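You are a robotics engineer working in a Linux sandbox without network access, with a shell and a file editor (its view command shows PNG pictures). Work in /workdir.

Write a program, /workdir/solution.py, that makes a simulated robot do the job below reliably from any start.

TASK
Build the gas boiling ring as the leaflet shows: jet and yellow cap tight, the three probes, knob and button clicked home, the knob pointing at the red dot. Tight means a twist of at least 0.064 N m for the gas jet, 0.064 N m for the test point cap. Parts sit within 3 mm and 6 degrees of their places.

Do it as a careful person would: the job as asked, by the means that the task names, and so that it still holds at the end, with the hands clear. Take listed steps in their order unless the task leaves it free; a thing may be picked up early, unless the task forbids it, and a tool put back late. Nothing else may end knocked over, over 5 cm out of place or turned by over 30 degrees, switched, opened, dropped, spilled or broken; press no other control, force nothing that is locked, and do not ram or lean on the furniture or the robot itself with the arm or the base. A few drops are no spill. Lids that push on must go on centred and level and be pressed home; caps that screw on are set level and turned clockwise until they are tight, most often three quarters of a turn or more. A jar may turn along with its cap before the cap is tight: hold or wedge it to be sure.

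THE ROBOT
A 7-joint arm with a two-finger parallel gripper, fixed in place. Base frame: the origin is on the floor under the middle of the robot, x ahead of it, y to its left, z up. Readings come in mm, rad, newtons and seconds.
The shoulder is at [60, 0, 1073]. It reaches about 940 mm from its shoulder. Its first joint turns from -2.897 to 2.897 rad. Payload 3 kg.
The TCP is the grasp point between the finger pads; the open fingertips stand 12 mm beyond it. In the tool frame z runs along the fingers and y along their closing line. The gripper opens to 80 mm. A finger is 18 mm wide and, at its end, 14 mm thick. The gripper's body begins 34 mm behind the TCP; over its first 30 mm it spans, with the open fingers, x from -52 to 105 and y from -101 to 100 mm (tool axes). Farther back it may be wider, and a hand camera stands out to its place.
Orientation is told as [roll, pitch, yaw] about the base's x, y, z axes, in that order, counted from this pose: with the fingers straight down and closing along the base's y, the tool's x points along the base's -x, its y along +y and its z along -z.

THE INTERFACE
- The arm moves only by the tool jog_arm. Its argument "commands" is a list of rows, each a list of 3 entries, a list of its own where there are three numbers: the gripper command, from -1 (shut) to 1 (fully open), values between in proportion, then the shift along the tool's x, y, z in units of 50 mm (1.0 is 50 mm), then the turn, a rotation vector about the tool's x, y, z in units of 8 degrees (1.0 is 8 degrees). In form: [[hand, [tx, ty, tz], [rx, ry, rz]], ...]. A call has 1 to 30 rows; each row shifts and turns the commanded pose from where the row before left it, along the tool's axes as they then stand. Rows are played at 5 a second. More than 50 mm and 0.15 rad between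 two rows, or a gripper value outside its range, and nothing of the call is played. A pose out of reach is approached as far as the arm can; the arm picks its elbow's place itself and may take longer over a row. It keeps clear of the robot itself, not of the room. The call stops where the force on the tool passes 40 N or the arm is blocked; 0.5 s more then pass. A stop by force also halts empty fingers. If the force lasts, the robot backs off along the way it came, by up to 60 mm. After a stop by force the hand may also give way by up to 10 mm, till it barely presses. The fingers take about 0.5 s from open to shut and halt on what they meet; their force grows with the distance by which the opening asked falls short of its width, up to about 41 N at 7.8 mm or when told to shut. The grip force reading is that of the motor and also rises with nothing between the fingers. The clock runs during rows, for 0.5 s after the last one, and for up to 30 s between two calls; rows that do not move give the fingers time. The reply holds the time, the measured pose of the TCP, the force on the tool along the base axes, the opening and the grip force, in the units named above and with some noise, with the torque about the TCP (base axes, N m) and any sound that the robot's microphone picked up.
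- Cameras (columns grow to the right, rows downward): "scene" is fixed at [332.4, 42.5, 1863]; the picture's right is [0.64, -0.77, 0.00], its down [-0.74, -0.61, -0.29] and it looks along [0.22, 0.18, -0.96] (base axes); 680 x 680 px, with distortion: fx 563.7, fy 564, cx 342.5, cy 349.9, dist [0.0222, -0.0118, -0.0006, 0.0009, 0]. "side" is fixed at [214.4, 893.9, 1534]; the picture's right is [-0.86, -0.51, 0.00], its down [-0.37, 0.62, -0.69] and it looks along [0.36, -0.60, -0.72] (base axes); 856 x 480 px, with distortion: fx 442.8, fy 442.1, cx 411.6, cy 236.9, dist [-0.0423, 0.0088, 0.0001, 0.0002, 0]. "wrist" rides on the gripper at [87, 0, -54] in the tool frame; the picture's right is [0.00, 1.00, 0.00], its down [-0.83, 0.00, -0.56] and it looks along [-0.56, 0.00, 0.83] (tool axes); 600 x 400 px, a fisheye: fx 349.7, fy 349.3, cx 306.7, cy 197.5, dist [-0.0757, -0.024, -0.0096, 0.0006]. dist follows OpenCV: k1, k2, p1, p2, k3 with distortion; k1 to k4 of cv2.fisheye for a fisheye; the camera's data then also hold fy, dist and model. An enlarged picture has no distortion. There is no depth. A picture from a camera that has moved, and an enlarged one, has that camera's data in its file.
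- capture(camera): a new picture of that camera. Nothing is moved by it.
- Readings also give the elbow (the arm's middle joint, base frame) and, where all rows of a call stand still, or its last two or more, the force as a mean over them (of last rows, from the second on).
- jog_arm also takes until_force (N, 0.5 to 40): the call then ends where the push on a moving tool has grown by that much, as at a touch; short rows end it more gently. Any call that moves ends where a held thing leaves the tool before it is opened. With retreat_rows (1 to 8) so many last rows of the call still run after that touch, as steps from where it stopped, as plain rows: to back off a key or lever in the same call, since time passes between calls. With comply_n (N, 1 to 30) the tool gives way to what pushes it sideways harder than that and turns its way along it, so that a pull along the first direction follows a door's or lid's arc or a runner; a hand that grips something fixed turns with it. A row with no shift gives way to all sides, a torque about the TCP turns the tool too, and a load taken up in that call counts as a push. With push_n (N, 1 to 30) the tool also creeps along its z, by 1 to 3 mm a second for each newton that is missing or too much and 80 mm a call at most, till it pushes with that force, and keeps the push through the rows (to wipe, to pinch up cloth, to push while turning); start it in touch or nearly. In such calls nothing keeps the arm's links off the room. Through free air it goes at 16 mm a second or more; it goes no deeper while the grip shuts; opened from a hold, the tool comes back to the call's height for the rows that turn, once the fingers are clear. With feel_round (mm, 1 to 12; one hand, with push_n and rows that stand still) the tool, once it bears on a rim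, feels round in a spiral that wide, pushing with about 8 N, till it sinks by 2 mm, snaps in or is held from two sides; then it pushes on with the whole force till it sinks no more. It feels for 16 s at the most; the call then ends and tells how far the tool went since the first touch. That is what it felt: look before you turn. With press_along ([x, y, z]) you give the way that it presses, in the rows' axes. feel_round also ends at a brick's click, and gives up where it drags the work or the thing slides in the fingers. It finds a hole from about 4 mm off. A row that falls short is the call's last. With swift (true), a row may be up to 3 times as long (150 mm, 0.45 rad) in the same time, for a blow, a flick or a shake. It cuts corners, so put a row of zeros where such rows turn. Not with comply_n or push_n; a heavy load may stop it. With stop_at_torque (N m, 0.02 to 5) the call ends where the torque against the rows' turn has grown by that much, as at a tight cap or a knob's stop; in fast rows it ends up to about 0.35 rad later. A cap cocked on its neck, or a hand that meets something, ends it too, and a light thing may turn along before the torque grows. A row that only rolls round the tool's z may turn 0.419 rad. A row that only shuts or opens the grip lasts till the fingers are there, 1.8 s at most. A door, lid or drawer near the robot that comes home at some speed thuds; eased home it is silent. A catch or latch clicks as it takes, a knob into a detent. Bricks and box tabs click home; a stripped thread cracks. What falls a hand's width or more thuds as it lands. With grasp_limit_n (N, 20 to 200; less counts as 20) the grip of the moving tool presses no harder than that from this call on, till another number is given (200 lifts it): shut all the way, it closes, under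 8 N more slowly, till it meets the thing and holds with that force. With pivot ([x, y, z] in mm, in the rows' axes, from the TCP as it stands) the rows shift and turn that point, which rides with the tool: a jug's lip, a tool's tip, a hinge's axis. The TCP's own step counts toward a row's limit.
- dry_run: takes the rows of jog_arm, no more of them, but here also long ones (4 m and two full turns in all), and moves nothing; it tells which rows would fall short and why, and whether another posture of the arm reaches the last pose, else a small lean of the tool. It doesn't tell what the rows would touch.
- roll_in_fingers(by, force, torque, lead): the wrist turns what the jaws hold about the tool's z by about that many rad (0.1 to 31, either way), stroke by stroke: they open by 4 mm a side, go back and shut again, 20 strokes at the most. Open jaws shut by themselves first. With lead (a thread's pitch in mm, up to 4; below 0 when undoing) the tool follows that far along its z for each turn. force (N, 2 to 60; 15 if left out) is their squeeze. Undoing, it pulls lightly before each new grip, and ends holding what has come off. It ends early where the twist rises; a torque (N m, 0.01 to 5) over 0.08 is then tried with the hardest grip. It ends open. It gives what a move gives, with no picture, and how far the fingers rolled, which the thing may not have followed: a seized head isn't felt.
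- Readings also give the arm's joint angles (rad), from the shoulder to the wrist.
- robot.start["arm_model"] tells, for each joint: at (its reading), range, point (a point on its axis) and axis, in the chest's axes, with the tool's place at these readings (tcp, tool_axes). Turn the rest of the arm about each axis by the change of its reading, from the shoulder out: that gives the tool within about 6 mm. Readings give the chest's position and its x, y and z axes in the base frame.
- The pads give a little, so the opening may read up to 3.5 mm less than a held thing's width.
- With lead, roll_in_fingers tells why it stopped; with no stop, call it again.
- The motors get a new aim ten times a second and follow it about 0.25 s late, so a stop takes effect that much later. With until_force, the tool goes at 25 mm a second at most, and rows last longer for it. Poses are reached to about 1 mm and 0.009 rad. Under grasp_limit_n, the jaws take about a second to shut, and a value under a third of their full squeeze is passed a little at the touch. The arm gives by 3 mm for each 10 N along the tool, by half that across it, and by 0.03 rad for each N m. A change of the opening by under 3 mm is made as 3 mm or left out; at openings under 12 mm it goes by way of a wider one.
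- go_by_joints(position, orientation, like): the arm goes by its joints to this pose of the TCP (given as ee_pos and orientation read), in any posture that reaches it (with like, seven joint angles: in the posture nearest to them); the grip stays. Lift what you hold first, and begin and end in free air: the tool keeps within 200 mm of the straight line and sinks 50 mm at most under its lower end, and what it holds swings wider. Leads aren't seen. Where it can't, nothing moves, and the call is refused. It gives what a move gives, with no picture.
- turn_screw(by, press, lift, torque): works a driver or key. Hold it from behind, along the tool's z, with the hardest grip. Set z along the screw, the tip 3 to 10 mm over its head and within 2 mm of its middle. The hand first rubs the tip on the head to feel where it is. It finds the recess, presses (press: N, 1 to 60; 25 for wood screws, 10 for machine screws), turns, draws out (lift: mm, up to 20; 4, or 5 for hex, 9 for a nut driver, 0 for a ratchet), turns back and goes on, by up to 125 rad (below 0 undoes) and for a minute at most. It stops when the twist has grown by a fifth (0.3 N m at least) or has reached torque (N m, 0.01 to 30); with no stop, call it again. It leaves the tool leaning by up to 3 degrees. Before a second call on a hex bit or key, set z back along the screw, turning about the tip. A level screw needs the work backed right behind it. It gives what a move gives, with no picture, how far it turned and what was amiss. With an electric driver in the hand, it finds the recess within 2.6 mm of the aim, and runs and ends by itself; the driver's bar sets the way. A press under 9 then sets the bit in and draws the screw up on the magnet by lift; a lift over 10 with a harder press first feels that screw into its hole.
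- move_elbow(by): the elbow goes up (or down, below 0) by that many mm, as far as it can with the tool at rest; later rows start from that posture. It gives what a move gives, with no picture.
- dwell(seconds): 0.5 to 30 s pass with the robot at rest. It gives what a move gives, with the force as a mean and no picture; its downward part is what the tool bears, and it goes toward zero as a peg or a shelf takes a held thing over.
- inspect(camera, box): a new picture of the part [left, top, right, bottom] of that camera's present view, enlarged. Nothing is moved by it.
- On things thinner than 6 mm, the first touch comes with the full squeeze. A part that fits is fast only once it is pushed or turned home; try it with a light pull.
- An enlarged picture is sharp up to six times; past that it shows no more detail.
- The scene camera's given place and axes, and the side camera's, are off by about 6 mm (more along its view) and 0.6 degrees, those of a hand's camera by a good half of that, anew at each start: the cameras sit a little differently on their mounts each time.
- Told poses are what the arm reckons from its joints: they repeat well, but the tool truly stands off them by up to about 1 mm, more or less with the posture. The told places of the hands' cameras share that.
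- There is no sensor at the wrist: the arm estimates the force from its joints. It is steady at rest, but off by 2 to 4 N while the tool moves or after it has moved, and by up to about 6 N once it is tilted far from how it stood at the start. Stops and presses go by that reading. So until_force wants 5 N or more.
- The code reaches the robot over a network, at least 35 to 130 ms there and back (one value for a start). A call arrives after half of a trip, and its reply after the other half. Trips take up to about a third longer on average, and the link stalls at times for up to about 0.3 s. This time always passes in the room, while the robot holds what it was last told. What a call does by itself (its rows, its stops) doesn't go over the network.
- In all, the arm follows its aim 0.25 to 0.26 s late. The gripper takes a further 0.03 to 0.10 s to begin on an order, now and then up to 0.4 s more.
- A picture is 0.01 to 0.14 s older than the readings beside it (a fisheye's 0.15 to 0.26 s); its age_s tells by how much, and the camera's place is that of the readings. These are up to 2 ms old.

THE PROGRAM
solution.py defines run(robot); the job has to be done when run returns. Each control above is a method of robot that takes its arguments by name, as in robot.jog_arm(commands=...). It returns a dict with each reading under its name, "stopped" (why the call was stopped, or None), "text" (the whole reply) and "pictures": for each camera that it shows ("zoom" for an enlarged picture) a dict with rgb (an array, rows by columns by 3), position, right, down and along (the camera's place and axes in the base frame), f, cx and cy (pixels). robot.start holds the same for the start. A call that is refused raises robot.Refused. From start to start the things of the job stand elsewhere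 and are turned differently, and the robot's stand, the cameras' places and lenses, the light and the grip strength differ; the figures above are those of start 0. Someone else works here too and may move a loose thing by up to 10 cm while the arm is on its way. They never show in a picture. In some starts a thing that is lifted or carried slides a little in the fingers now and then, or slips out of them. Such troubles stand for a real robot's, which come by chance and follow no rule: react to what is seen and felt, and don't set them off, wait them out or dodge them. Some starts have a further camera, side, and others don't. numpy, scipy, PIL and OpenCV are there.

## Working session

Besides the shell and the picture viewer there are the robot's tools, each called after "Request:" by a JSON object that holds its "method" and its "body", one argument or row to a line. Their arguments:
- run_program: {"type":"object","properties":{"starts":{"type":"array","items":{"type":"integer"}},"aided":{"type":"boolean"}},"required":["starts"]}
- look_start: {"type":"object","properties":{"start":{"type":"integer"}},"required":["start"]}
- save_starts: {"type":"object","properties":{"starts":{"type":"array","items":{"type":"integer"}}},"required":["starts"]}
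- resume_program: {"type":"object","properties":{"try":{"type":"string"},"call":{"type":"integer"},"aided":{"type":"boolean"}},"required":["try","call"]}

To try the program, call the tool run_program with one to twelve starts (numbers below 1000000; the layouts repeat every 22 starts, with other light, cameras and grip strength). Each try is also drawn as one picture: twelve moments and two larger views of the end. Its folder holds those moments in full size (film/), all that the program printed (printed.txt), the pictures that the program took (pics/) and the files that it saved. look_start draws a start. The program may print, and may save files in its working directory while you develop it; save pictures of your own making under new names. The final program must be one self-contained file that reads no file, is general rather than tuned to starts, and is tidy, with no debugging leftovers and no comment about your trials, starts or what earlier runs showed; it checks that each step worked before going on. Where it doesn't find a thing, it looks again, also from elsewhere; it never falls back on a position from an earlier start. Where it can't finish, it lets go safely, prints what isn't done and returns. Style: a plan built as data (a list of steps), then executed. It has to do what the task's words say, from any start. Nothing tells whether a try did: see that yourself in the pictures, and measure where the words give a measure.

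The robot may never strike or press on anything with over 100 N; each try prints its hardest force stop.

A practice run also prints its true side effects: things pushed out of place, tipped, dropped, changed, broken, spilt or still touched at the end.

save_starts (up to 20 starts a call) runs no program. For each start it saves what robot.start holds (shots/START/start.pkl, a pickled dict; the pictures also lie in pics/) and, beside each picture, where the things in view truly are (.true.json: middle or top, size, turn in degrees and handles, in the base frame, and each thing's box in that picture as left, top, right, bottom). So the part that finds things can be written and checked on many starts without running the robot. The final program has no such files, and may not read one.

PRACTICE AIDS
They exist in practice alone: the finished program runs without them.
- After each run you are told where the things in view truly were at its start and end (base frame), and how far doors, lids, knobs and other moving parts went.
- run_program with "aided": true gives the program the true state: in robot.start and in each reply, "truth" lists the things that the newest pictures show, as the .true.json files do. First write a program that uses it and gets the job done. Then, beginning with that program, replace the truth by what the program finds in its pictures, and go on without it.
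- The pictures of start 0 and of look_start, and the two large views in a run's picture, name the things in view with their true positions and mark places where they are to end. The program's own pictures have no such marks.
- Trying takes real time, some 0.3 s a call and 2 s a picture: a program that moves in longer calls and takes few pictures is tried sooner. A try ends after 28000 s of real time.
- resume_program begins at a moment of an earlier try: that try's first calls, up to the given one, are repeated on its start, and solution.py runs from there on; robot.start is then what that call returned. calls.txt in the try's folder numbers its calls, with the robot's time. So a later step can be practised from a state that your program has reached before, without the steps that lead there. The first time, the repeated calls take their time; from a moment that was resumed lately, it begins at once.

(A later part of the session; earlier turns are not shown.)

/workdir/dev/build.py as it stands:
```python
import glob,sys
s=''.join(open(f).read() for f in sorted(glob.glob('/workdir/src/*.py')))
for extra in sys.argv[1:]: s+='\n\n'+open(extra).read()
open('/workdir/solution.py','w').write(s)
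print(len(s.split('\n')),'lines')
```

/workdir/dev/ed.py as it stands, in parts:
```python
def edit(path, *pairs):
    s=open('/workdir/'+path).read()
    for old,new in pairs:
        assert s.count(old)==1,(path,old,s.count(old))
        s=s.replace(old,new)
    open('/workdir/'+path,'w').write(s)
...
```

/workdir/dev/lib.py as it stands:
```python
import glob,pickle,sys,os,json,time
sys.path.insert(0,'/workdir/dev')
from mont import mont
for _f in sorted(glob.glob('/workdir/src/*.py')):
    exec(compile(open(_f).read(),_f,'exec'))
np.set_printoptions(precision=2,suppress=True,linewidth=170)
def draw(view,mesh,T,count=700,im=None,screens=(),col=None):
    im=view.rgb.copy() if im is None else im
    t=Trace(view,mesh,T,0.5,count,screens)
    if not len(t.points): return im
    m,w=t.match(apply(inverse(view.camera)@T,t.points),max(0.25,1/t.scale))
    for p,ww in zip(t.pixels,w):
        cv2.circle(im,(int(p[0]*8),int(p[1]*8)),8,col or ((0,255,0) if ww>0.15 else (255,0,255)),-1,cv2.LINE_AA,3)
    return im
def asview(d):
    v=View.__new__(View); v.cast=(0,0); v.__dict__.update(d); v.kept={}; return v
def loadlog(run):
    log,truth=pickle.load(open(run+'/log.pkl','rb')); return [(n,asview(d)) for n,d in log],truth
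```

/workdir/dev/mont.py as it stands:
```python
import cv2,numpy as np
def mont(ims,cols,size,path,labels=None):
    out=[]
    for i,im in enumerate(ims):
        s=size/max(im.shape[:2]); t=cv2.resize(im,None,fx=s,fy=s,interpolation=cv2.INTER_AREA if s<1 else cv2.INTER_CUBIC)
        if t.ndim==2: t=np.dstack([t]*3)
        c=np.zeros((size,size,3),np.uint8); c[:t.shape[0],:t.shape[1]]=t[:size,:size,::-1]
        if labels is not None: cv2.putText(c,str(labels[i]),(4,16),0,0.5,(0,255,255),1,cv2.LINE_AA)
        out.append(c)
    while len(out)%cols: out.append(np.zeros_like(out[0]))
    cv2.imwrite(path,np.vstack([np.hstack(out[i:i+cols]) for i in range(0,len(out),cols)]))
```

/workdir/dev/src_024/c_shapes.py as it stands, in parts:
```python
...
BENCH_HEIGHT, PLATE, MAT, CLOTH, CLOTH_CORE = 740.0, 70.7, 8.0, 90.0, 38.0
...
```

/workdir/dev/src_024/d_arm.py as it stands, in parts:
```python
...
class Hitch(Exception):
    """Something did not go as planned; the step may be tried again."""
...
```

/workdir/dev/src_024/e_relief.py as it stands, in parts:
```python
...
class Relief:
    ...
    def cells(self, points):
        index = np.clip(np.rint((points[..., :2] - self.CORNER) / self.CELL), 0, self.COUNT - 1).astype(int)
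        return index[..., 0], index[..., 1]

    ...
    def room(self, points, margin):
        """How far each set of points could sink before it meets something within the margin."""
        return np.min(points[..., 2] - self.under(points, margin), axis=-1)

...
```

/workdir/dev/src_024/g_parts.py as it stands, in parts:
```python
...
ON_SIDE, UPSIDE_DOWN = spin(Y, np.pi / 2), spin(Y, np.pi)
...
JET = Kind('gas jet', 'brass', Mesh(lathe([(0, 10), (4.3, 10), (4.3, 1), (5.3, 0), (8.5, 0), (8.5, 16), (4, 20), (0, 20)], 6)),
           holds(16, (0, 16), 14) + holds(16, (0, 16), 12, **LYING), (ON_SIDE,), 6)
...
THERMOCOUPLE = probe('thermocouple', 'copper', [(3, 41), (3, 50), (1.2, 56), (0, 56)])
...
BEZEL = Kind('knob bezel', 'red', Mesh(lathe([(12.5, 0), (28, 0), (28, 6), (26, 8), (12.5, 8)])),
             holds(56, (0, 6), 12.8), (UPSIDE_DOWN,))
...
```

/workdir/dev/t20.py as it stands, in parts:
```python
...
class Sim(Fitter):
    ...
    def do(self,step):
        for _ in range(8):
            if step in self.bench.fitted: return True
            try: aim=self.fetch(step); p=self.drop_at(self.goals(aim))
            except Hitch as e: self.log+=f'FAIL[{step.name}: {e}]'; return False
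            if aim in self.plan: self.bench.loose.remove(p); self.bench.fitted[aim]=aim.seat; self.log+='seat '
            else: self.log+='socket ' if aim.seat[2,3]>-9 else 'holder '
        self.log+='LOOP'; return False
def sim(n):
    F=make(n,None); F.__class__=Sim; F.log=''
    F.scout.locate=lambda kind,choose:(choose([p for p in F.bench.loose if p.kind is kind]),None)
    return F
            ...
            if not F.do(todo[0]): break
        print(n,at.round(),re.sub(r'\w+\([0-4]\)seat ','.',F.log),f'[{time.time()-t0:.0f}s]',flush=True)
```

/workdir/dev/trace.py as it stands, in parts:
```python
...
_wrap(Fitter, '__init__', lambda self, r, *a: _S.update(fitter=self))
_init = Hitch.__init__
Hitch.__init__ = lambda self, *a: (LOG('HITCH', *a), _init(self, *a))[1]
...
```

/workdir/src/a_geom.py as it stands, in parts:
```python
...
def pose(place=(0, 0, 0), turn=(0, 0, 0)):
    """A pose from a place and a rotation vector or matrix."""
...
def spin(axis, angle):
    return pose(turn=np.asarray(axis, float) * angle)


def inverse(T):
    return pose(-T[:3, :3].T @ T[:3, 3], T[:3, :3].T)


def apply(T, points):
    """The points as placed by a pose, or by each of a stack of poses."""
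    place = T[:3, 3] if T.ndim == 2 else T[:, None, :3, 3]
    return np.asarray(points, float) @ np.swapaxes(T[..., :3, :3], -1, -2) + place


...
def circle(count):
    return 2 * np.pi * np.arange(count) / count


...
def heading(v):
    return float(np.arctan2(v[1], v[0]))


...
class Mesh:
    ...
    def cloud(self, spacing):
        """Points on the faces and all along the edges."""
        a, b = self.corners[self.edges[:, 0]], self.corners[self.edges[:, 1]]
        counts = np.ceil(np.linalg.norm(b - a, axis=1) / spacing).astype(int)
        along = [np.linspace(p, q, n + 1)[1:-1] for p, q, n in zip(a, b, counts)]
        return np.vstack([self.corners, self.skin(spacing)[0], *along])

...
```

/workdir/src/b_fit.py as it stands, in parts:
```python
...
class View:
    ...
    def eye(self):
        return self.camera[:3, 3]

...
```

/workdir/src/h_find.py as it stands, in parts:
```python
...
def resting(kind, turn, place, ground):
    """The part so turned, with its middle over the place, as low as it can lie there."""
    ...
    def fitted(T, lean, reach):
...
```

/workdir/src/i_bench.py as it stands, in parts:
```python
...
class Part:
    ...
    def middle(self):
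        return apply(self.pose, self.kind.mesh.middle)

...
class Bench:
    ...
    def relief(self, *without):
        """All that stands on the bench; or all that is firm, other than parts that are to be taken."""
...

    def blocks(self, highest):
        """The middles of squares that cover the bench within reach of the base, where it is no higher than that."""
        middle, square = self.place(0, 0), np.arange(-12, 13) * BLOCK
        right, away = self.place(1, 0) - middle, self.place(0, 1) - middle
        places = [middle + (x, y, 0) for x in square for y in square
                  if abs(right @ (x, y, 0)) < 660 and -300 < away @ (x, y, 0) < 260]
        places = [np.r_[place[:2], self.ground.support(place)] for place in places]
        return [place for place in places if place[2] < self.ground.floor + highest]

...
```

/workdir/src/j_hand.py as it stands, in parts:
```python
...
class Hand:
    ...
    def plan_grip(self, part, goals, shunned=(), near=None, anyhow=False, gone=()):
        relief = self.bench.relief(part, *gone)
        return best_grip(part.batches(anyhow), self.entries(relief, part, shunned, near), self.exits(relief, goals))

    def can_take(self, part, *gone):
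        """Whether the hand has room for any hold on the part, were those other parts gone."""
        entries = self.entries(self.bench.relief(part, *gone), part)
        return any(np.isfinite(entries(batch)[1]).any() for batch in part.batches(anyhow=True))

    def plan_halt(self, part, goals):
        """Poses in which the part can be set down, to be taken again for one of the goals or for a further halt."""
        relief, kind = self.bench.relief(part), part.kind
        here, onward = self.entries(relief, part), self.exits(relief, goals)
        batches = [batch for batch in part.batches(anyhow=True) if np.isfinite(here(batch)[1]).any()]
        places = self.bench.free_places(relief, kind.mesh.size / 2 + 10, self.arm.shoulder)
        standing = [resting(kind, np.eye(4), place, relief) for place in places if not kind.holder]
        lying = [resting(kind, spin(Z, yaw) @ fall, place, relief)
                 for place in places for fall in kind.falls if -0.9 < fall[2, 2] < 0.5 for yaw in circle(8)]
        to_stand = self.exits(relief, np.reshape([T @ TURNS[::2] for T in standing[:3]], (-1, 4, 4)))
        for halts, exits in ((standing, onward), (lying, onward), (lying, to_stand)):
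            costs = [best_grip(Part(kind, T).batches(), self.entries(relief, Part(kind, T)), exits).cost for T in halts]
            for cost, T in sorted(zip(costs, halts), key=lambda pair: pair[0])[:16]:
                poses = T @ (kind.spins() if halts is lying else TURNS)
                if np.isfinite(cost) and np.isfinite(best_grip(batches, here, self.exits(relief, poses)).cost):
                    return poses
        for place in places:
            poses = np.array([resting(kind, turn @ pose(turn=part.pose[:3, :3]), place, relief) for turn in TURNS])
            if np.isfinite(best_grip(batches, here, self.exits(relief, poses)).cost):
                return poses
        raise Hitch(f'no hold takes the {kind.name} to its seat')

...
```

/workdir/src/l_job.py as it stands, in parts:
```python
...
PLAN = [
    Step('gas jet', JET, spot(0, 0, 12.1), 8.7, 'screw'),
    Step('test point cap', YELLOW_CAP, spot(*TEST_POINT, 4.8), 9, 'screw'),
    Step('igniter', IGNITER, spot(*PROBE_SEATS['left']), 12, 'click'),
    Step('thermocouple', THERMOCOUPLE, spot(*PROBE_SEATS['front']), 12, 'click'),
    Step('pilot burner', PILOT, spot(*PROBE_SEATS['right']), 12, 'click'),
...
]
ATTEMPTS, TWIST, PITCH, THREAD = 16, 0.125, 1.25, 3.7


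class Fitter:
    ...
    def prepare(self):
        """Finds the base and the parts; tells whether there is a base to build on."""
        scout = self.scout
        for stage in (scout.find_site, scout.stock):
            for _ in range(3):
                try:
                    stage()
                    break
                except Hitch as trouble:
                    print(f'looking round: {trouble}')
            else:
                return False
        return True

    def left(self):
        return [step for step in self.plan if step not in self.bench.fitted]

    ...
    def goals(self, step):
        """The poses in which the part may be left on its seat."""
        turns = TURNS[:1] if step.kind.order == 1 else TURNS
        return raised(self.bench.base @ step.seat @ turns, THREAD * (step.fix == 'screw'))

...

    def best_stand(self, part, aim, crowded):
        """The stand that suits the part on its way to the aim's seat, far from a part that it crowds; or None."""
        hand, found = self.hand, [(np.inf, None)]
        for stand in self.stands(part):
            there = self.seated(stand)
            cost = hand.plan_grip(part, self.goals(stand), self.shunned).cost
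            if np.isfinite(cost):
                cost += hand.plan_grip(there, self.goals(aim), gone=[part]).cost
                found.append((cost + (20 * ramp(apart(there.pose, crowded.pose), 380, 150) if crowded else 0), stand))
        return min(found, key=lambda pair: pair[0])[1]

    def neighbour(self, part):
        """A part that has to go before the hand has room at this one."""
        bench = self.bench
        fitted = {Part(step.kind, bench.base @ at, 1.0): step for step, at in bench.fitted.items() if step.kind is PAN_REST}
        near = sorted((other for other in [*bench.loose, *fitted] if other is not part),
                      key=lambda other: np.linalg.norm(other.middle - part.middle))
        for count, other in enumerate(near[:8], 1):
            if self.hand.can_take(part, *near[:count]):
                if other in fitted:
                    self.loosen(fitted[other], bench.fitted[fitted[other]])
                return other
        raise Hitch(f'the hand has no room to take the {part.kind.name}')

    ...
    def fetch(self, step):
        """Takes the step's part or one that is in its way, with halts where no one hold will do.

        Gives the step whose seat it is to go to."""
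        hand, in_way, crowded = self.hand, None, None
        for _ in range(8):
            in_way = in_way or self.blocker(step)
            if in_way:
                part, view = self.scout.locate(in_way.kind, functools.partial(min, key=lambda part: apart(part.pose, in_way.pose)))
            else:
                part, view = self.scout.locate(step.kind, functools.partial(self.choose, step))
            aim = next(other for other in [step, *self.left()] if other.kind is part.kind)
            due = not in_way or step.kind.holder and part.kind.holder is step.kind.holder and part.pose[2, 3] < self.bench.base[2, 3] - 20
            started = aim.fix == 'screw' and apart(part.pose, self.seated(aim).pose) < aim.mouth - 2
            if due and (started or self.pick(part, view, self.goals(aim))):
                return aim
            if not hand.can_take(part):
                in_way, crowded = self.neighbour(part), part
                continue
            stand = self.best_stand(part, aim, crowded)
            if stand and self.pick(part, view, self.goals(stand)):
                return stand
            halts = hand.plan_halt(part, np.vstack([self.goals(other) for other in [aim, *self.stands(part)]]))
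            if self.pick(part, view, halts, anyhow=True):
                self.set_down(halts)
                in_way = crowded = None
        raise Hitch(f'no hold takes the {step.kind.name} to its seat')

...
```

```bash
cd /workdir && cat src/h_find.py; cat dev/t9.py dev/t21.py dev/ed.py
```

```text
# ---------------------------------------------------------------- finding things in pictures

BLOCK = 56
SEEN, RIVAL, SURE = 0.15, 0.3, 0.4


def hues(rgb):
    """How much redder than green the colours are, how much greener than blue, and how light."""
    rgb = rgb + 6.0
    return np.log(rgb[..., 0] / rgb[..., 1]), np.log(rgb[..., 1] / rgb[..., 2]), rgb.max(axis=-1)


def paint(view, name):
    """How surely each pixel shows that paint (0 to 1); the robot's own fingers show none."""
    if 'paints' not in view.kept:
        warm, sunny, light = hues(cv2.GaussianBlur(view.rgb.astype(np.float32), (0, 0), 1.0))
        warm, sunny = (hue - cast * ramp(light, 262, 245) for hue, cast in zip((warm, sunny), view.cast))
        tint = np.hypot(warm, sunny)
        green = ramp(warm, -0.09, -0.16) * ramp(sunny, -0.12, -0.04)
        wood = ramp(warm + sunny, 0.12, 0.22) * ramp(warm, 0.0, 0.05) * ramp(tint, 0.6, 0.45) * ramp(light, 40, 60)
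        golden = ramp(warm - 0.55 * sunny, 0.12, 0.0)
        glare = ramp(light, 215, 240) * ramp(sunny - 2.5 * warm, 0.0, 0.12)
        paints = dict(
            green=green, bench=np.maximum(green, wood), clear=np.ones_like(green),
            red=ramp(warm, 0.35, 0.5) * ramp(sunny - 0.3 * warm, 0.15, 0.03),
            yellow=ramp(sunny, 0.65, 0.9) * golden * ramp(light, 35, 55),
            brass=np.maximum(ramp(sunny, 0.33, 0.48) * ramp(sunny, 1.15, 0.9) * golden, glare),
            copper=ramp(warm, 0.2, 0.35) * ramp(sunny, 0.15, 0.3) * ramp(warm - 0.5 * sunny, 0.02, 0.12),
            orange=ramp(warm, 0.4, 0.5) * ramp(sunny, 0.25, 0.35) * ramp(light, 50, 70),
            blue=ramp(warm + sunny, -0.25, -0.45) * ramp(sunny, -0.05, -0.15),
            black=np.maximum(ramp(tint, 0.17, 0.09) * ramp(light, 190, 110), ramp(light, 55, 35)),
            white=ramp(tint, 0.2, 0.11) * ramp(light, 70, 120),
            steel=ramp(tint, 0.22, 0.1) * ramp(light, 45, 75))
        clear = np.prod([~view.cover(*screen) for screen in hand_screens(view)], axis=0)
        view.kept['paints'] = {key: (mask * clear).astype(np.float32) for key, mask in paints.items()}
    return view.kept['paints'][name]


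def paint_at(view, name, points):
    """The same at those of the points that lie in the picture."""
    pixels = view.project(points)
    columns, rows = np.rint(pixels[view.inside(pixels)]).astype(int).T
    return paint(view, name)[rows, columns]


def hand_screens(view):
    return [] if view.tool is None else [(fingers(round(view.opening + 0.5)), view.tool), (PALM_FACE, view.tool)]


def fit(mesh, T, views, spread, reaches, screens=(), count=220, frame=None, colour=None):
    """The pose near T that suits the pictures, and how well each of them bears it out (0 to 1).

    The spread tells how far T may be off along the frame's axes (mm) and about them (rad)."""
    frame = pose(apply(T, mesh.middle)) if frame is None else frame
    rest = inverse(frame) @ T

    def placed(values):
        return frame @ pose(values[:3], values[3:]) @ rest

    def seen(values):
        return [apply(inverse(trace.view.camera) @ placed(values), trace.points) for trace in traces]

    values = np.zeros(6)
    for reach in reaches:
        traces = [Trace(view, mesh, placed(values), reach, count, [*screens, *hand_screens(view)], colour) for view in views]
        values = adjust(traces, seen, values, spread, reach)
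    return placed(values), np.array([trace.support(points, reaches[-1] / 2) for trace, points in zip(traces, seen(values))])


def halo(view, mesh, T):
    """Points just outside the solids, as the camera sees them."""
    middle = apply(T, mesh.middle)
    hull = cv2.convexHull(view.project(apply(T, mesh.corners)).astype(np.float32))[:, 0]
    hull = np.vstack([hull, hull[:1]])
    ends = np.r_[0, np.cumsum(np.linalg.norm(np.diff(hull, axis=0), axis=1))]
    pixels = np.array([np.interp(np.linspace(0, ends[-1], 24, False), ends, values) for values in hull.T]).T
    pixels += unit(pixels - hull.mean(axis=0)) * (1 + 0.8 * view.scale(middle))
    return view.eye + view.rays(pixels) * np.linalg.norm(middle - view.eye)


def search(view, shape, poses, radius, step, colour='clear', share=0.5):
    """Slides the shape in each pose over the level; gives (score, pose) at the best place of each, the highest first."""
    marks = np.linspace(-radius, radius, 2 * round(radius / step) + 1)
    shifts = np.stack(np.meshgrid(marks, marks, 0), axis=-1).reshape(-1, 3)
    grain = view.grain(step * view.scale(apply(poses[0], shape(poses[0]).middle)) * 0.6, colour)
    to_camera, found = inverse(view.camera), []
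    slides = (shifts @ to_camera[:3, :3].T).astype(np.float32)[:, None]

    def swept(picture, points):
        pixels = view.flatten(points.astype(np.float32) + slides).astype(np.float32)
        return cv2.remap(picture, pixels, None, cv2.INTER_LINEAR)

    for T in poses:
        mesh = shape(T)
        spacing = mesh.size / (14 if mesh.size < 150 else 22)
        points, tangents = mesh.along(*mesh.outline(apply(inverse(T), view.eye), spacing)[:2])
        seen = apply(to_camera @ T, points)
        way = unit(view.flatten(apply(to_camera @ T, points + 0.1 * tangents)) - view.flatten(seen)) @ [1, 1j]
        edges = (swept(grain, seen).view(np.complex64)[..., 0] @ -np.conj(way ** 2)).real / (len(points) + 8)
        painted = swept(paint(view, colour), apply(to_camera @ T, mesh.core(30))).mean(axis=1)
        scores = (edges + 0.08) * ramp(painted, 0, 1.4 * share)
        if colour in VIVID:
            scores *= painted * (1 - swept(paint(view, colour), apply(to_camera, halo(view, mesh, T))).mean(axis=1)) ** 2
        found.append((scores.max(), shifted(T, shifts[np.argmax(scores)])))
    return sorted(found, key=lambda pair: -pair[0])


def paint_share(view, mesh, T, name, screens=()):
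    """How much of what the picture shows of the solids has that paint."""
    points = apply(T, mesh.core(300))
    for screen, S in [*screens, *hand_screens(view)]:
        points = points[~screen.hides(apply(inverse(S), view.eye), apply(inverse(S), points))]
    values = paint_at(view, name, points)
    return float(values.sum() / (len(values) + 10))


def resting(kind, turn, place, ground):
    """The part so turned, with its middle over the place, as low as it can lie there."""
    drop = np.min(apply(turn, kind.mesh.corners - kind.mesh.middle)[:, 2])
    height = ground.support(place)
    if 0.2 < abs(turn[2, 2]) < 0.99 and height < ground.floor + 2 * MAT and not ground.is_flat(place, kind.mesh.size / 2 + 6):
        height = ground.floor
    return pose((*place[:2], height - drop)) @ turn @ pose(-kind.mesh.middle)


def sweep(view, kind, ground, blocks, turns):
    """The part's likeliest pose in each pictured block of the bench that has its paint: (score, pose)."""
    found = []
    for place in blocks:
        pixel, scale = view.project(place + kind.mesh.middle[2] * Z), view.scale(place)
        if not view.inside(pixel) or scale < 0.5 * view.f / (view.eye - place)[2]:
            continue
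        half, colour = (BLOCK + kind.mesh.size) * scale / 2, kind.colour(place[2])
        window = tuple(slice(max(int(at - half), 0), int(at + half)) for at in pixel[::-1])
        if (paint(view, 'bench' if place[2] < ground.floor + 30 else 'clear')[window].mean() > 0.2
                and paint(view, colour)[window].sum() > 0.015 * (kind.mesh.size * scale) ** 2 * kind.share):
            poses = [resting(kind, turn, place, ground) for turn in turns]
            step = np.clip(kind.mesh.size / 20, 1.5, 3)
            found.append(search(view, kind.shown, poses, BLOCK / 2, step, colour, kind.share)[0])
    return found


def likeness(kind, mesh, T, views, supports, screens=()):
    """How surely each picture shows that part at that pose."""
    colour = kind.colour(T[2, 3])
    shares = np.array([paint_share(view, mesh, T, colour, screens) for view in views])
    spills = np.array([paint_at(view, colour, halo(view, mesh, T)).sum() / 24 for view in views])
    return supports * ramp(shares, 0.03, kind.share) * (1 - spills * (colour in VIVID))


def pointed(T, views):
    """The knob's pose, or that half a turn on: the one whose pointer lies on the white line."""
    line = np.linspace((0, 6, 28.2), (0, 15, 28.2), 8)
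    return max((T, T @ spin(Z, np.pi)), key=lambda T: sum(view.sample(view.project(apply(T, line))).sum() for view in views))


def recognise(kind, views, place, radius, ground, fallen, known=(), screens=(), tries=4):
    """The part's likeliest pose near the place, and how surely each picture shows it; the last one leads.

    A known part that is poorly borne out is also tried tilted, and higher or lower."""
    view, colour = views[-1], kind.colour(ground.support(place))
    fine = max(1.5 / view.scale(place), 0.6)
    step = max(radius / 14, fine)
    flat = bool(kind.holder or ground.is_flat(place, 0.5 * kind.mesh.size + 6))

    def fitted(T, lean, reach):
        mesh, spread = kind.shown(T), [5, 5, 1.5 if len(views) == 1 else 4, lean, lean, 0.2]
        T, supports = fit(mesh, T, views, spread, np.geomspace(reach, fine * len(views[-2:]), 3), screens, 160, colour=colour)
        if len(views) > 1:
            frame = pose(apply(T, mesh.middle), view.camera[:3, :3])
            T, supports[-1:] = fit(mesh, T, [view], [1, 1, 0.1, 0.01, 0.01, 0.01], (1.5, fine), screens, 160, frame, colour)
        scores = likeness(kind, mesh, T, views, supports, screens)
        return scores.mean() + scores[-1] + 0.06 * (T[2, 2] > 0.85), T, scores

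    def searched(flat):
        for way in fallen:
            poses = [resting(kind, turn, place, ground) for turn in kind.lies(way, flat)]
            for _, T in search(view, kind.shown, poses, radius, step, colour, kind.share)[:tries]:
                yield fitted(T, 0.015 if flat else 0.12, max(1.5 * step, 2))

    def better(best, others, margin):
        other = max(others, key=lambda entry: entry[0], default=best)
        return other if other[0] > best[0] + margin else best

    best = max([*(fitted(T, 0.1, 3) for T in known), *searched(flat)], key=lambda entry: entry[0])
    if known and best[2].mean() < SURE:
        best = better(best, searched(False) if flat else (), 0.1)
        sight = view.eye - apply(best[1], kind.mesh.middle)
        rises = (-MAT, MAT, 2 * MAT) if len(views) > 1 or kind.mesh.size > 45 else ()
        best = better(best, [fitted(shifted(best[1], rise * sight / sight[2]), 0.1, 3) for rise in rises], 0.12)
    _, T, scores = better(best, [fitted(best[1], 0.1, 2)], 0.02)
    return pointed(T, views) if kind is KNOB else kind.squared(T), scores
# offline planning over all layouts, from the truth files
from lib import *
KK={k.name:k for k in list(globals().values()) if isinstance(k,Kind)}
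def make(n,rng):
    class R: start=pickle.load(open(f'shots/{n}/start.pkl','rb'))
    F=Fitter(R,PLAN); b=F.bench
    T=json.load(open(sorted(glob.glob(f'shots/{n}/pics/*scene*.true.json'))[0])); T=T if isinstance(T,list) else T['things']
    for f in glob.glob(f'shots/{n}/pics/*.true.json'):
        U=json.load(open(f)); U=U if isinstance(U,list) else U['things']
        T+=[u for u in U if not any(t['name']==u['name'] and np.linalg.norm(np.subtract(t['centre'],u['centre']))<9 for t in T)]
    t=[t for t in T if t['name']=='gas boiling ring'][0]
    b.base=spot(*t['centre'][:2],810.6,np.radians(t['yaw']))@spot(0,15)
    v=View(R.start['pictures']['scene'])
    front = pose(b.place(0, 143), heading(b.place(1, 0) - b.place(0, 0)) * Z)
    L,s=find_leaflet(v,front); b.leaflet=[L] if s>0.25 else [front@spot(0,70)]
    b.furnish(map_ground([v],740))
    for t in T:
        k=KK.get(t['name'])
        if not k: continue
        R_=spin(Z,np.radians(t['yaw']))
        if t['tilt']>60: R_=R_@ON_SIDE
        P=resting(k,R_,np.array(t['centre']),b.ground)
        if k.holder: P[2,3]=748; b.holders.append((k.holder,P))
        b.loose.append(Part(k,P,1))
    return F
if __name__=='__main__':
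  for n in map(int,sys.argv[1:]):
    rng=np.random.default_rng(n); F=make(n,rng); b,h=F.bench,F.hand; out=[]; t0=time.time()
    for step in PLAN:
        parts=[p for p in b.loose if p.kind is step.kind]
        if parts:
            part=F.choose(step,parts); s=''
            for _ in range(3):
                g=h.plan_grip(part,F.goals(step))
                if np.isfinite(g.cost): s+=f'{g.cost:.1f}'; break
                try: H=h.plan_halt(part,F.goals(step))
                except Hitch: s+='NONE'; break
                g=h.plan_grip(part,H,anyhow=True); h.held=Part(part.kind,inverse(g.tool)@part.pose); h.width=g.width-1.2; b.loose.remove(part)
                part.pose=h.plan_placing(H); b.loose.append(part); h.held=None; s+=f"{'up' if part.pose[2,2]>.9 else 'lie'}({g.cost:.1f})>"
            b.loose.remove(part)
        else: s='-'
        out.append(s); b.fitted[step]=step.seat
    print(n,' '.join(out),f'{time.time()-t0:.0f}s',flush=True)
from t9 import *
def load(run):
    n=int(run.split('start')[1]); d=pickle.load(open(run+'/bench.pkl','rb'))
    class R: start=pickle.load(open(f'shots/{n%22}/start.pkl','rb'))
    F=Fitter(R,PLAN); b=F.bench; b.base,b.leaflet=d['base'],d['leaflet']; b.ground=Relief(d['floor']); b.ground.heights=d['heights'].astype(np.float32)
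    b.loose=[Part(KK[k],T,1) for k,T in d['loose']]; b.holders=[(p.kind.holder,p.pose) for p in b.loose if p.kind.holder]
    return F
if __name__=='__main__':
    F=load('runs/028_start0'); b=F.bench; h=F.hand
    print([ (inverse(b.base)@L)[:3,3] for L in b.leaflet],[np.degrees(rotvec(inverse(b.base)@L)) for L in b.leaflet])
    for s in PLAN[:10]: b.fitted[s]=s.seat
    b.loose=[p for p in b.loose if p.kind is PAN_REST]
    R=b.relief(); G=F.goals(PLAN[10])
    for hold in PAN_REST.holds:
        if abs(hold.at[2,3]-73)<0.1:
            t=G@hold.at; P=h.arm.posture(t)
            print(t[0,:3,0],t[0,:3,2],'strain',P.strain,'roll',P.roll,'arm',R.arm_room(P,2),'hand',R.hand_room(t,23,2))
def edit(path, *pairs):
    s=open('/workdir/'+path).read()
    for old,new in pairs:
        assert s.count(old)==1,(path,old,s.count(old))
        s=s.replace(old,new)
    open('/workdir/'+path,'w').write(s)
def between(path, start, end, new):
    s=open('/workdir/'+path).read()
    a=s.index(start); b=s.index(end,a+1) if end else len(s)
    open('/workdir/'+path,'w').write(s[:a]+new+s[b:])
```

View /workdir/start0/pics/000_scene.png

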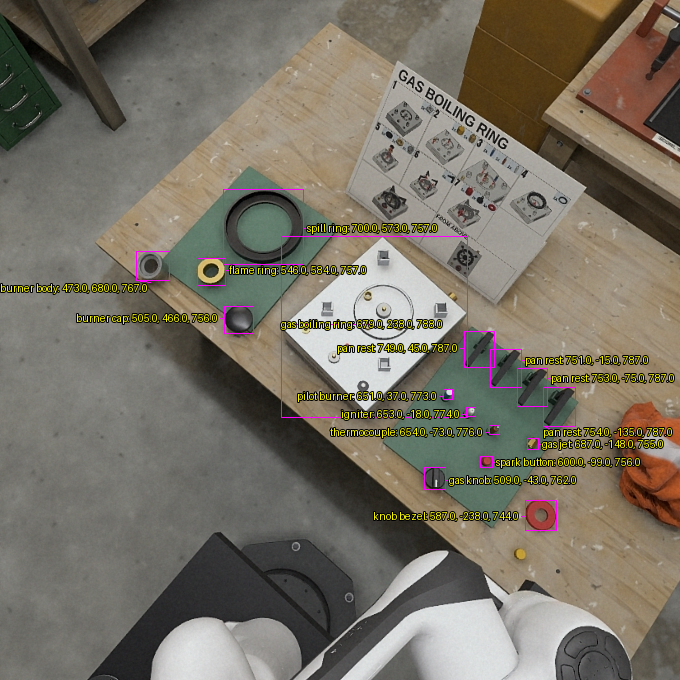

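```bash
cd /workdir && cat dev/lib.py; python dev/build.py; cat > dev/t22.py <<'EOF'
# offline: whole plan without drops
from t20 import *
for n in map(int,sys.argv[1:]):
    F=sim(n); b=F.bench; t0=time.time()
    for s in PLAN:
        if s in b.fitted: continue
        if not any(p.kind is s.kind for p in b.loose): b.fitted[s]=s.seat; continue
        if not F.do(s): break
    print(n,re.sub(r'\w+\([0-3]\)seat ','.',F.log),f'[{time.time()-t0:.0f}s]',flush=True)
EOF
(python dev/t22.py 0 1 2 3 4 5 6 7 8 9 10 > /tmp/a.txt 2>&1 &); python dev/t22.py 11 12 13 14 15 16 17 18 19 20 21; sleep 5; cat /tmp/a.txt
```

```text
import glob,pickle,sys,os,json,time
sys.path.insert(0,'/workdir/dev')
from mont import mont
for _f in sorted(glob.glob('/workdir/src/*.py')):
    exec(compile(open(_f).read(),_f,'exec'))
np.set_printoptions(precision=2,suppress=True,linewidth=170)
def draw(view,mesh,T,count=700,im=None,screens=(),col=None):
    im=view.rgb.copy() if im is None else im
    t=Trace(view,mesh,T,0.5,count,screens)
    if not len(t.points): return im
    m,w=t.match(apply(inverse(view.camera)@T,t.points),max(0.25,1/t.scale))
    for p,ww in zip(t.pixels,w):
        cv2.circle(im,(int(p[0]*8),int(p[1]*8)),8,col or ((0,255,0) if ww>0.15 else (255,0,255)),-1,cv2.LINE_AA,3)
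    return im
def asview(d):
    v=View.__new__(View); v.cast=(0,0); v.__dict__.update(d); v.kept={}; return v
def loadlog(run):
    log,truth=pickle.load(open(run+'/log.pkl','rb')); return [(n,asview(d)) for n,d in log],truth
2104 lines
11 gas(8)lie gas(6)seat ...........FAIL[knob bezel: the hand has no room to take the knob bezel] [29s]
12 gas(11)seat ..........pan(4)seat ... [9s]
13 gas(11)up ............... [15s]
14 gas(8)lie gas(5)seat ...........FAIL[knob bezel: the hand has no room to take the knob bezel] [32s]
15 gas(10)lie gas(5)seat ...........FAIL[knob bezel: the hand has no room to take the knob bezel] [31s]
16 gas(9)lie gas(4)seat .............. [36s]
17 gas(8)seat .............. [9s]
18 gas(9)lie gas(5)seat ...........kno(4)seat .. [26s]
19 gas(8)lie gas(5)seat .............. [26s]
20 gas(9)lie gas(5)seat .............. [27s]
21 gas(12)up ............... [12s]
0 gas(10)lie gas(6)seat .............. [29s]
1 gas(10)lie gas(5)seat .............. [30s]
2 FAIL[gas jet: the hand has no room to take the gas jet] [6s]
3 gas(13)up ............... [13s]
4 ............... [6s]
5 FAIL[gas jet: the hand has no room to take the gas jet] [6s]
6 gas(12)seat .............. [9s]
7 FAIL[gas jet: the hand has no room to take the gas jet] [6s]
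8 FAIL[gas jet: the hand has no room to take the gas jet] [7s]
9 gas(8)seat .............. [9s]
10 gas(8)lie gas(5)seat ....bur(6)seat .bur(4)seat ....... [31s]
```

```bash
cd /workdir && cat > dev/t23.py <<'EOF'
from t20 import *
ims=[]
for n,K in [(11,BEZEL),(14,BEZEL),(15,BEZEL),(2,JET),(5,JET),(7,JET),(8,JET)]:
    F=sim(n); b=F.bench; p=[p for p in b.loose if p.kind is K][0]
    R=b.relief(p); i,j=R.cells(p.middle)
    H=R.heights[i-40:i+41,j-40:j+41]
    print(n,K.name,p.middle,p.pose[:3,2],apply(inverse(b.base),p.middle),F.hand.can_take(p))
    im=cv2.applyColorMap(np.clip((H-738)*5,0,255).astype(np.uint8),cv2.COLORMAP_JET)
    im=cv2.resize(im,None,fx=3,fy=3,interpolation=cv2.INTER_NEAREST)
    for q in apply(p.pose,K.mesh.corners):
        cv2.circle(im,(int((q[1]-p.middle[1])*1.5+121),int((q[0]-p.middle[0])*1.5+121)),1,(255,255,255),-1)
    ims.append(im)
ims.append(ims[0]*0)
cv2.imwrite('v/a.png',np.vstack([np.hstack(ims[:4]),np.hstack(ims[4:])]))
EOF
python dev/t23.py; grep -h -A8 '"knob bezel"' shots/11/pics/*scene*.true.json | tr -d '\n ' | cut -c1-300
```

```text
11 knob bezel [ 492. -132.  744.] [0. 0. 1.] [ 372.  -192.   -66.6] False
14 knob bezel [423. -20. 744.] [0. 0. 1.] [ 250.31 -219.96  -66.6 ] False
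15 knob bezel [396.  66. 744.] [0. 0. 1.] [ 224.  -174.   -66.6] False
2 gas jet [ 296.  -701.   748.5] [-0.12 -0.99  0.  ] [474.47  79.05 -62.1 ] False
5 gas jet [ 645.  -191.   748.5] [ 0.8 -0.6  0. ] [479.25  88.22 -62.1 ] False
7 gas jet [ 295.  -549.   748.5] [ 0.98 -0.19  0.  ] [421.13  24.37 -62.1 ] False
8 gas jet [730.  314.  748.5] [0.57 0.82 0.  ] [418.57 121.17 -62.1 ] False
{"time_s":0.0,"things":[{"name":"gasboilingring","centre":[669.0,240.0,788.0],"size":[240.0,310.0,96.0],"yaw":-90.0,"tilt":0,"foot_top_z":[740.0,836.0],"box":[292,213,458,392]},{"name":"spillring","centre":[703.0,563.0,757.0],"size":[173.0,173.0,18.0],"yaw":-22.0,"tilt":0,"foot_top_z":[748.0,766.0],
```

View /workdir/v/a.png

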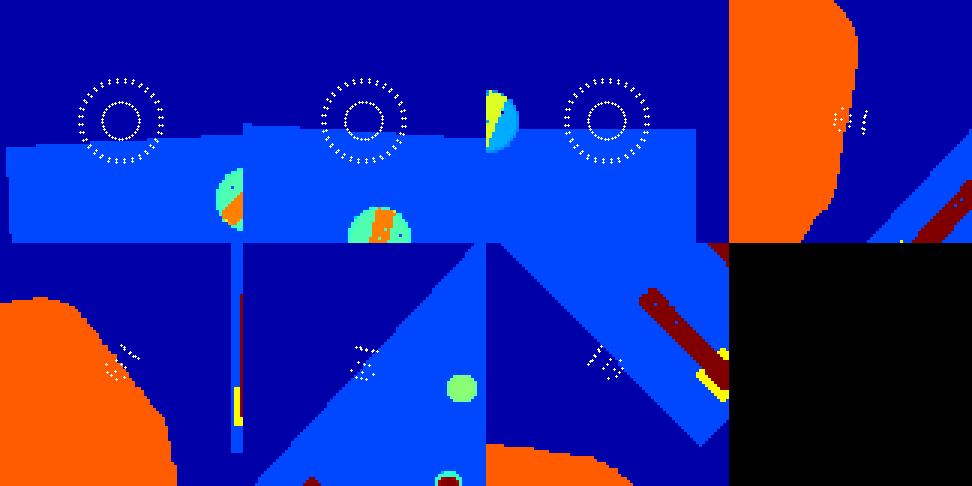

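```bash
cd /workdir && cat > dev/t24.py <<'EOF'
from t20 import *
F=sim(int(sys.argv[1])); b=F.bench; h=F.hand
b.loose=[p for p in b.loose if p.kind not in (JET,)]
for x,y in [(136,16),(171,-44),(196,-52),(136,-100)]:
  out=[]
  for yaw in circle(12)[:6]:
    part=Part(THERMOCOUPLE,resting(THERMOCOUPLE,spin(Z,yaw)@b.base@pose(-apply(inverse(b.base),(0,0,0))*0)@pose(turn=np.eye(3))*1 if 0 else spin(Z,yaw+heading(b.base[:3,0]))@ON_SIDE,apply(b.base,(x,y,0)),b.ground),1)
    R=b.relief(part)
    if R.room(apply(part.pose,part.kind.mesh.cloud(3.)),0)<-1.1: out.append('-'); continue
    others=[p for p in b.loose]
    out.append(f'{int(h.can_take(part))}{int(h.can_take(part,*others))}')
  print(x,y,out)
EOF
python dev/t24.py 0; python dev/t24.py 9;  (python dev/t20.py probe 0 3 4 6 7 > /tmp/a.txt 2>&1 &) ; timeout 500 python dev/t20.py probe 9 10 12 13; cat /tmp/a.txt
```

```text
136 16 ['-', '-', '-', '00', '-', '-']
171 -44 ['01', '01', '01', '01', '00', '00']
196 -52 ['01', '01', '-', '-', '01', '01']
136 -100 ['-', '-', '-', '00', '-', '-']
136 16 ['-', '-', '-', '00', '-', '-']
171 -44 ['11', '11', '11', '11', '00', '00']
196 -52 ['-', '-', '01', '-', '-', '-']
136 -100 ['-', '-', '-', '00', '-', '-']
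9 [-93. -26.   6.] ign(13)seat ............ [9s]
9 [-298.  -95.  -57.] pan(0)socket .pan(0)up pan(0)up pan(0)up pan(0)up FAIL[thermocouple: no hold takes the thermocouple to its seat] [79s]
9 [-257.  -75.  -57.] pan(0)socket pil(10)lie pil(9)seat .......... [44s]
10 [100. -20.   6.] ign(5)seat ...bur(6)seat ........ [7s]
10 [106. -27.   6.] the(8)lie the(6)seat ..bur(6)seat ........ [33s]
10 [206. -44. -57.] pil(15)lie pil(6)seat .bur(6)seat ........ [30s]
12 [278.   6. -57.] pan(1)socket ..ign(11)lie ign(8)seat .......... [40s]
12 [337. -61. -57.] the(9)lie the(6)seat ........... [31s]
12 [262. -55. -57.] pil(10)seat .......... [9s]
13 [ 49. -82.   6.] ign(16)lie ign(6)seat ............ [32s]
13 [354. -19. -57.] the(10)lie the(9)seat ........... [31s]
13 [192.  12. -57.] pan(0)socket pil(11)lie pil(6)seat .......... [41s]
0 [164. -15. -57.] pan(1)socket .ign~(18)lie ign(8)seat ........... [33s]
0 [325.  28. -57.] the~(20)lie the(7)seat ........... [30s]
0 [136.  16. -65.] FAIL[pilot burner: the hand has no room to take the pilot burner] [8s]
3 [243. -90. -57.] ign~(18)lie ign(6)seat ............ [37s]
3 [289.  16. -57.] pan(0)socket pan(0)socket the~(25)lie the(8)seat ........... [49s]
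3 [196. -52. -57.] FAIL[pilot burner: the hand has no room to take the pilot burner] [8s]
4 [-250.   48.  -57.] .ign~(26)lie ign(6)seat ........... [41s]
4 [-274.   84.  -57.] the(9)seat ........... [11s]
4 [-111.   34.    6.] pil(11)seat .......... [10s]
6 [292. -97. -57.] .ign~(24)lie ign(6)seat ........... [37s]
6 [281. -46. -57.] pan(0)socket the~(26)lie the(6)seat ........... [42s]
6 [185. -46. -57.] pil~(24)lie pil(8)seat .......... [33s]
7 [190.  32. -57.] pan(0)socket .ign~(24)lie ign(10)seat ........... [43s]
```

```bash
cd /workdir/dev && cat > /tmp/e.py <<'EOF'
import sys; sys.path.insert(0,'/workdir/dev')
from ed import *
edit('src/l_job.py',
('''    def best_stand(self, part, aim, crowded):
        """The stand that suits the part on its way to the aim's seat, far from a part that it crowds; or None."""
        hand, found = self.hand, [(np.inf, None)]
''','''    def best_stand(self, part, crowded):
        """The stand that suits the part on its way to a seat, far from a part that it crowds; or None."""
        hand, found = self.hand, [(np.inf, None)]
        seats = np.vstack([self.goals(step) for step in self.left() if step.kind is part.kind])
'''),
("hand.plan_grip(there, self.goals(aim), gone=[part]).cost","hand.plan_grip(there, seats, gone=[part]).cost"),
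("self.best_stand(part, aim, crowded)","self.best_stand(part, crowded)"),
('''        """A part that has to go before the hand has room at this one."""
        bench = self.bench
''','''        """A part that has to go before the hand has room at this one; where none does, the map is doubted."""
        bench = self.bench
'''),
('''                return other
        raise Hitch(f'the hand has no room to take''','''                return other
        bench.bare_round(part)
        raise Hitch(f'the hand has no room to take'''),
('''                except Hitch as trouble:
                    print(f'looking round''','''                except TROUBLES as trouble:
                    print(f'looking round'''),
('''            except Hitch as trouble:
                print(f'{step.name}''','''            except TROUBLES as trouble:
                print(f'{step.name}'''),
('''            except Hitch as trouble:
                print(f'withdrawing''','''            except TROUBLES as trouble:
                print(f'withdrawing'''),
('''ATTEMPTS, TWIST, PITCH, THREAD = 16, 0.125, 1.25, 3.7
''','''ATTEMPTS, TWIST, PITCH, THREAD = 16, 0.125, 1.25, 3.7
TROUBLES = (Hitch, ArithmeticError, LookupError, ValueError, cv2.error)
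'''))
edit('src/j_hand.py',
("        for place in places:\n            poses = np.array([resting(kind, turn @","        for place in [] if kind.holder and part.pose[2, 2] > 0.9 else places:\n            poses = np.array([resting(kind, turn @"))
edit('src/i_bench.py',
('''    def blocks(self, highest):''','''    def bare_round(self, part):
        """Takes the mats and the cloth round a part to be no higher than its foot; the fingers will feel if they are."""
        ground, foot = self.ground, apply(part.pose, part.kind.mesh.corners)[:, 2].min()
        reach = int(part.kind.mesh.size / 2 + 30) // 2
        patch = tuple(slice(at - reach, at + reach + 1) for at in ground.cells(part.middle))
        heights = ground.heights[patch]
        doubted = (ground.soft[patch] | (heights < ground.floor + 2 * MAT)) & (heights > foot)
        heights[doubted] = max(foot, ground.floor)

    def blocks(self, highest):'''))
edit('dev/trace.py',("_init = Hitch.__init__","TROUBLES = Hitch\n_init = Hitch.__init__"))
edit('dev/t20.py',("            except Hitch as e: self.log+=f'FAIL[{step.name}: {e}]'; return False","""            except Hitch as e:
                if 'no room' in str(e) and 'BARE' not in self.log[-6:]: self.log+='BARE '; continue
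                self.log+=f'FAIL[{step.name}: {e}]'; return False"""))
EOF
python /tmp/e.py; cd ..; (python dev/t22.py 2 5 7 8 11 14 15 > /tmp/a.txt 2>&1 &) ; timeout 560 python dev/t20.py probe 9 0 3; cat /tmp/a.txt
```

```text
9 [-93. -26.   6.] ign(13)seat ............ [10s]
9 [-298.  -95.  -57.] pan(0)socket .pan(0)socket the(16)lie the(7)seat .......... [42s]
9 [-257.  -75.  -57.] pan(0)socket pil(10)lie pil(9)seat .......... [25s]
0 [164. -15. -57.] pan(1)socket .ign~(18)lie ign(8)seat ........... [31s]
0 [325.  28. -57.] the~(20)lie the(7)seat ........... [21s]
0 [136.  16. -65.] BARE FAIL[pilot burner: the hand has no room to take the pilot burner] [12s]
3 [243. -90. -57.] ign~(18)lie ign(6)seat ............ [23s]
3 [289.  16. -57.] pan(0)socket pan(0)socket the~(25)lie the(8)seat ........... [29s]
3 [196. -52. -57.] BARE FAIL[pilot burner: the hand has no room to take the pilot burner] [10s]
2 BARE gas(10)lie gas(5)seat .............. [43s]
5 BARE gas(12)lie gas(5)seat .............. [25s]
7 BARE gas(7)lie gas(5)seat .............. [27s]
8 BARE gas(9)lie gas(4)seat .............. [22s]
11 gas(8)lie gas(6)seat ...........BARE ... [20s]
14 gas(8)lie gas(5)seat ...........BARE ... [19s]
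15 gas(10)lie gas(5)seat ...........BARE ... [22s]
7 [217.   4. -57.] pan(0)socket pan(0)socket pil~(19)lie pil(7)seat .......... [55s]
```

```bash
cd /workdir && python dev/build.py dev/trace.py
```

```text
2225 lines
```

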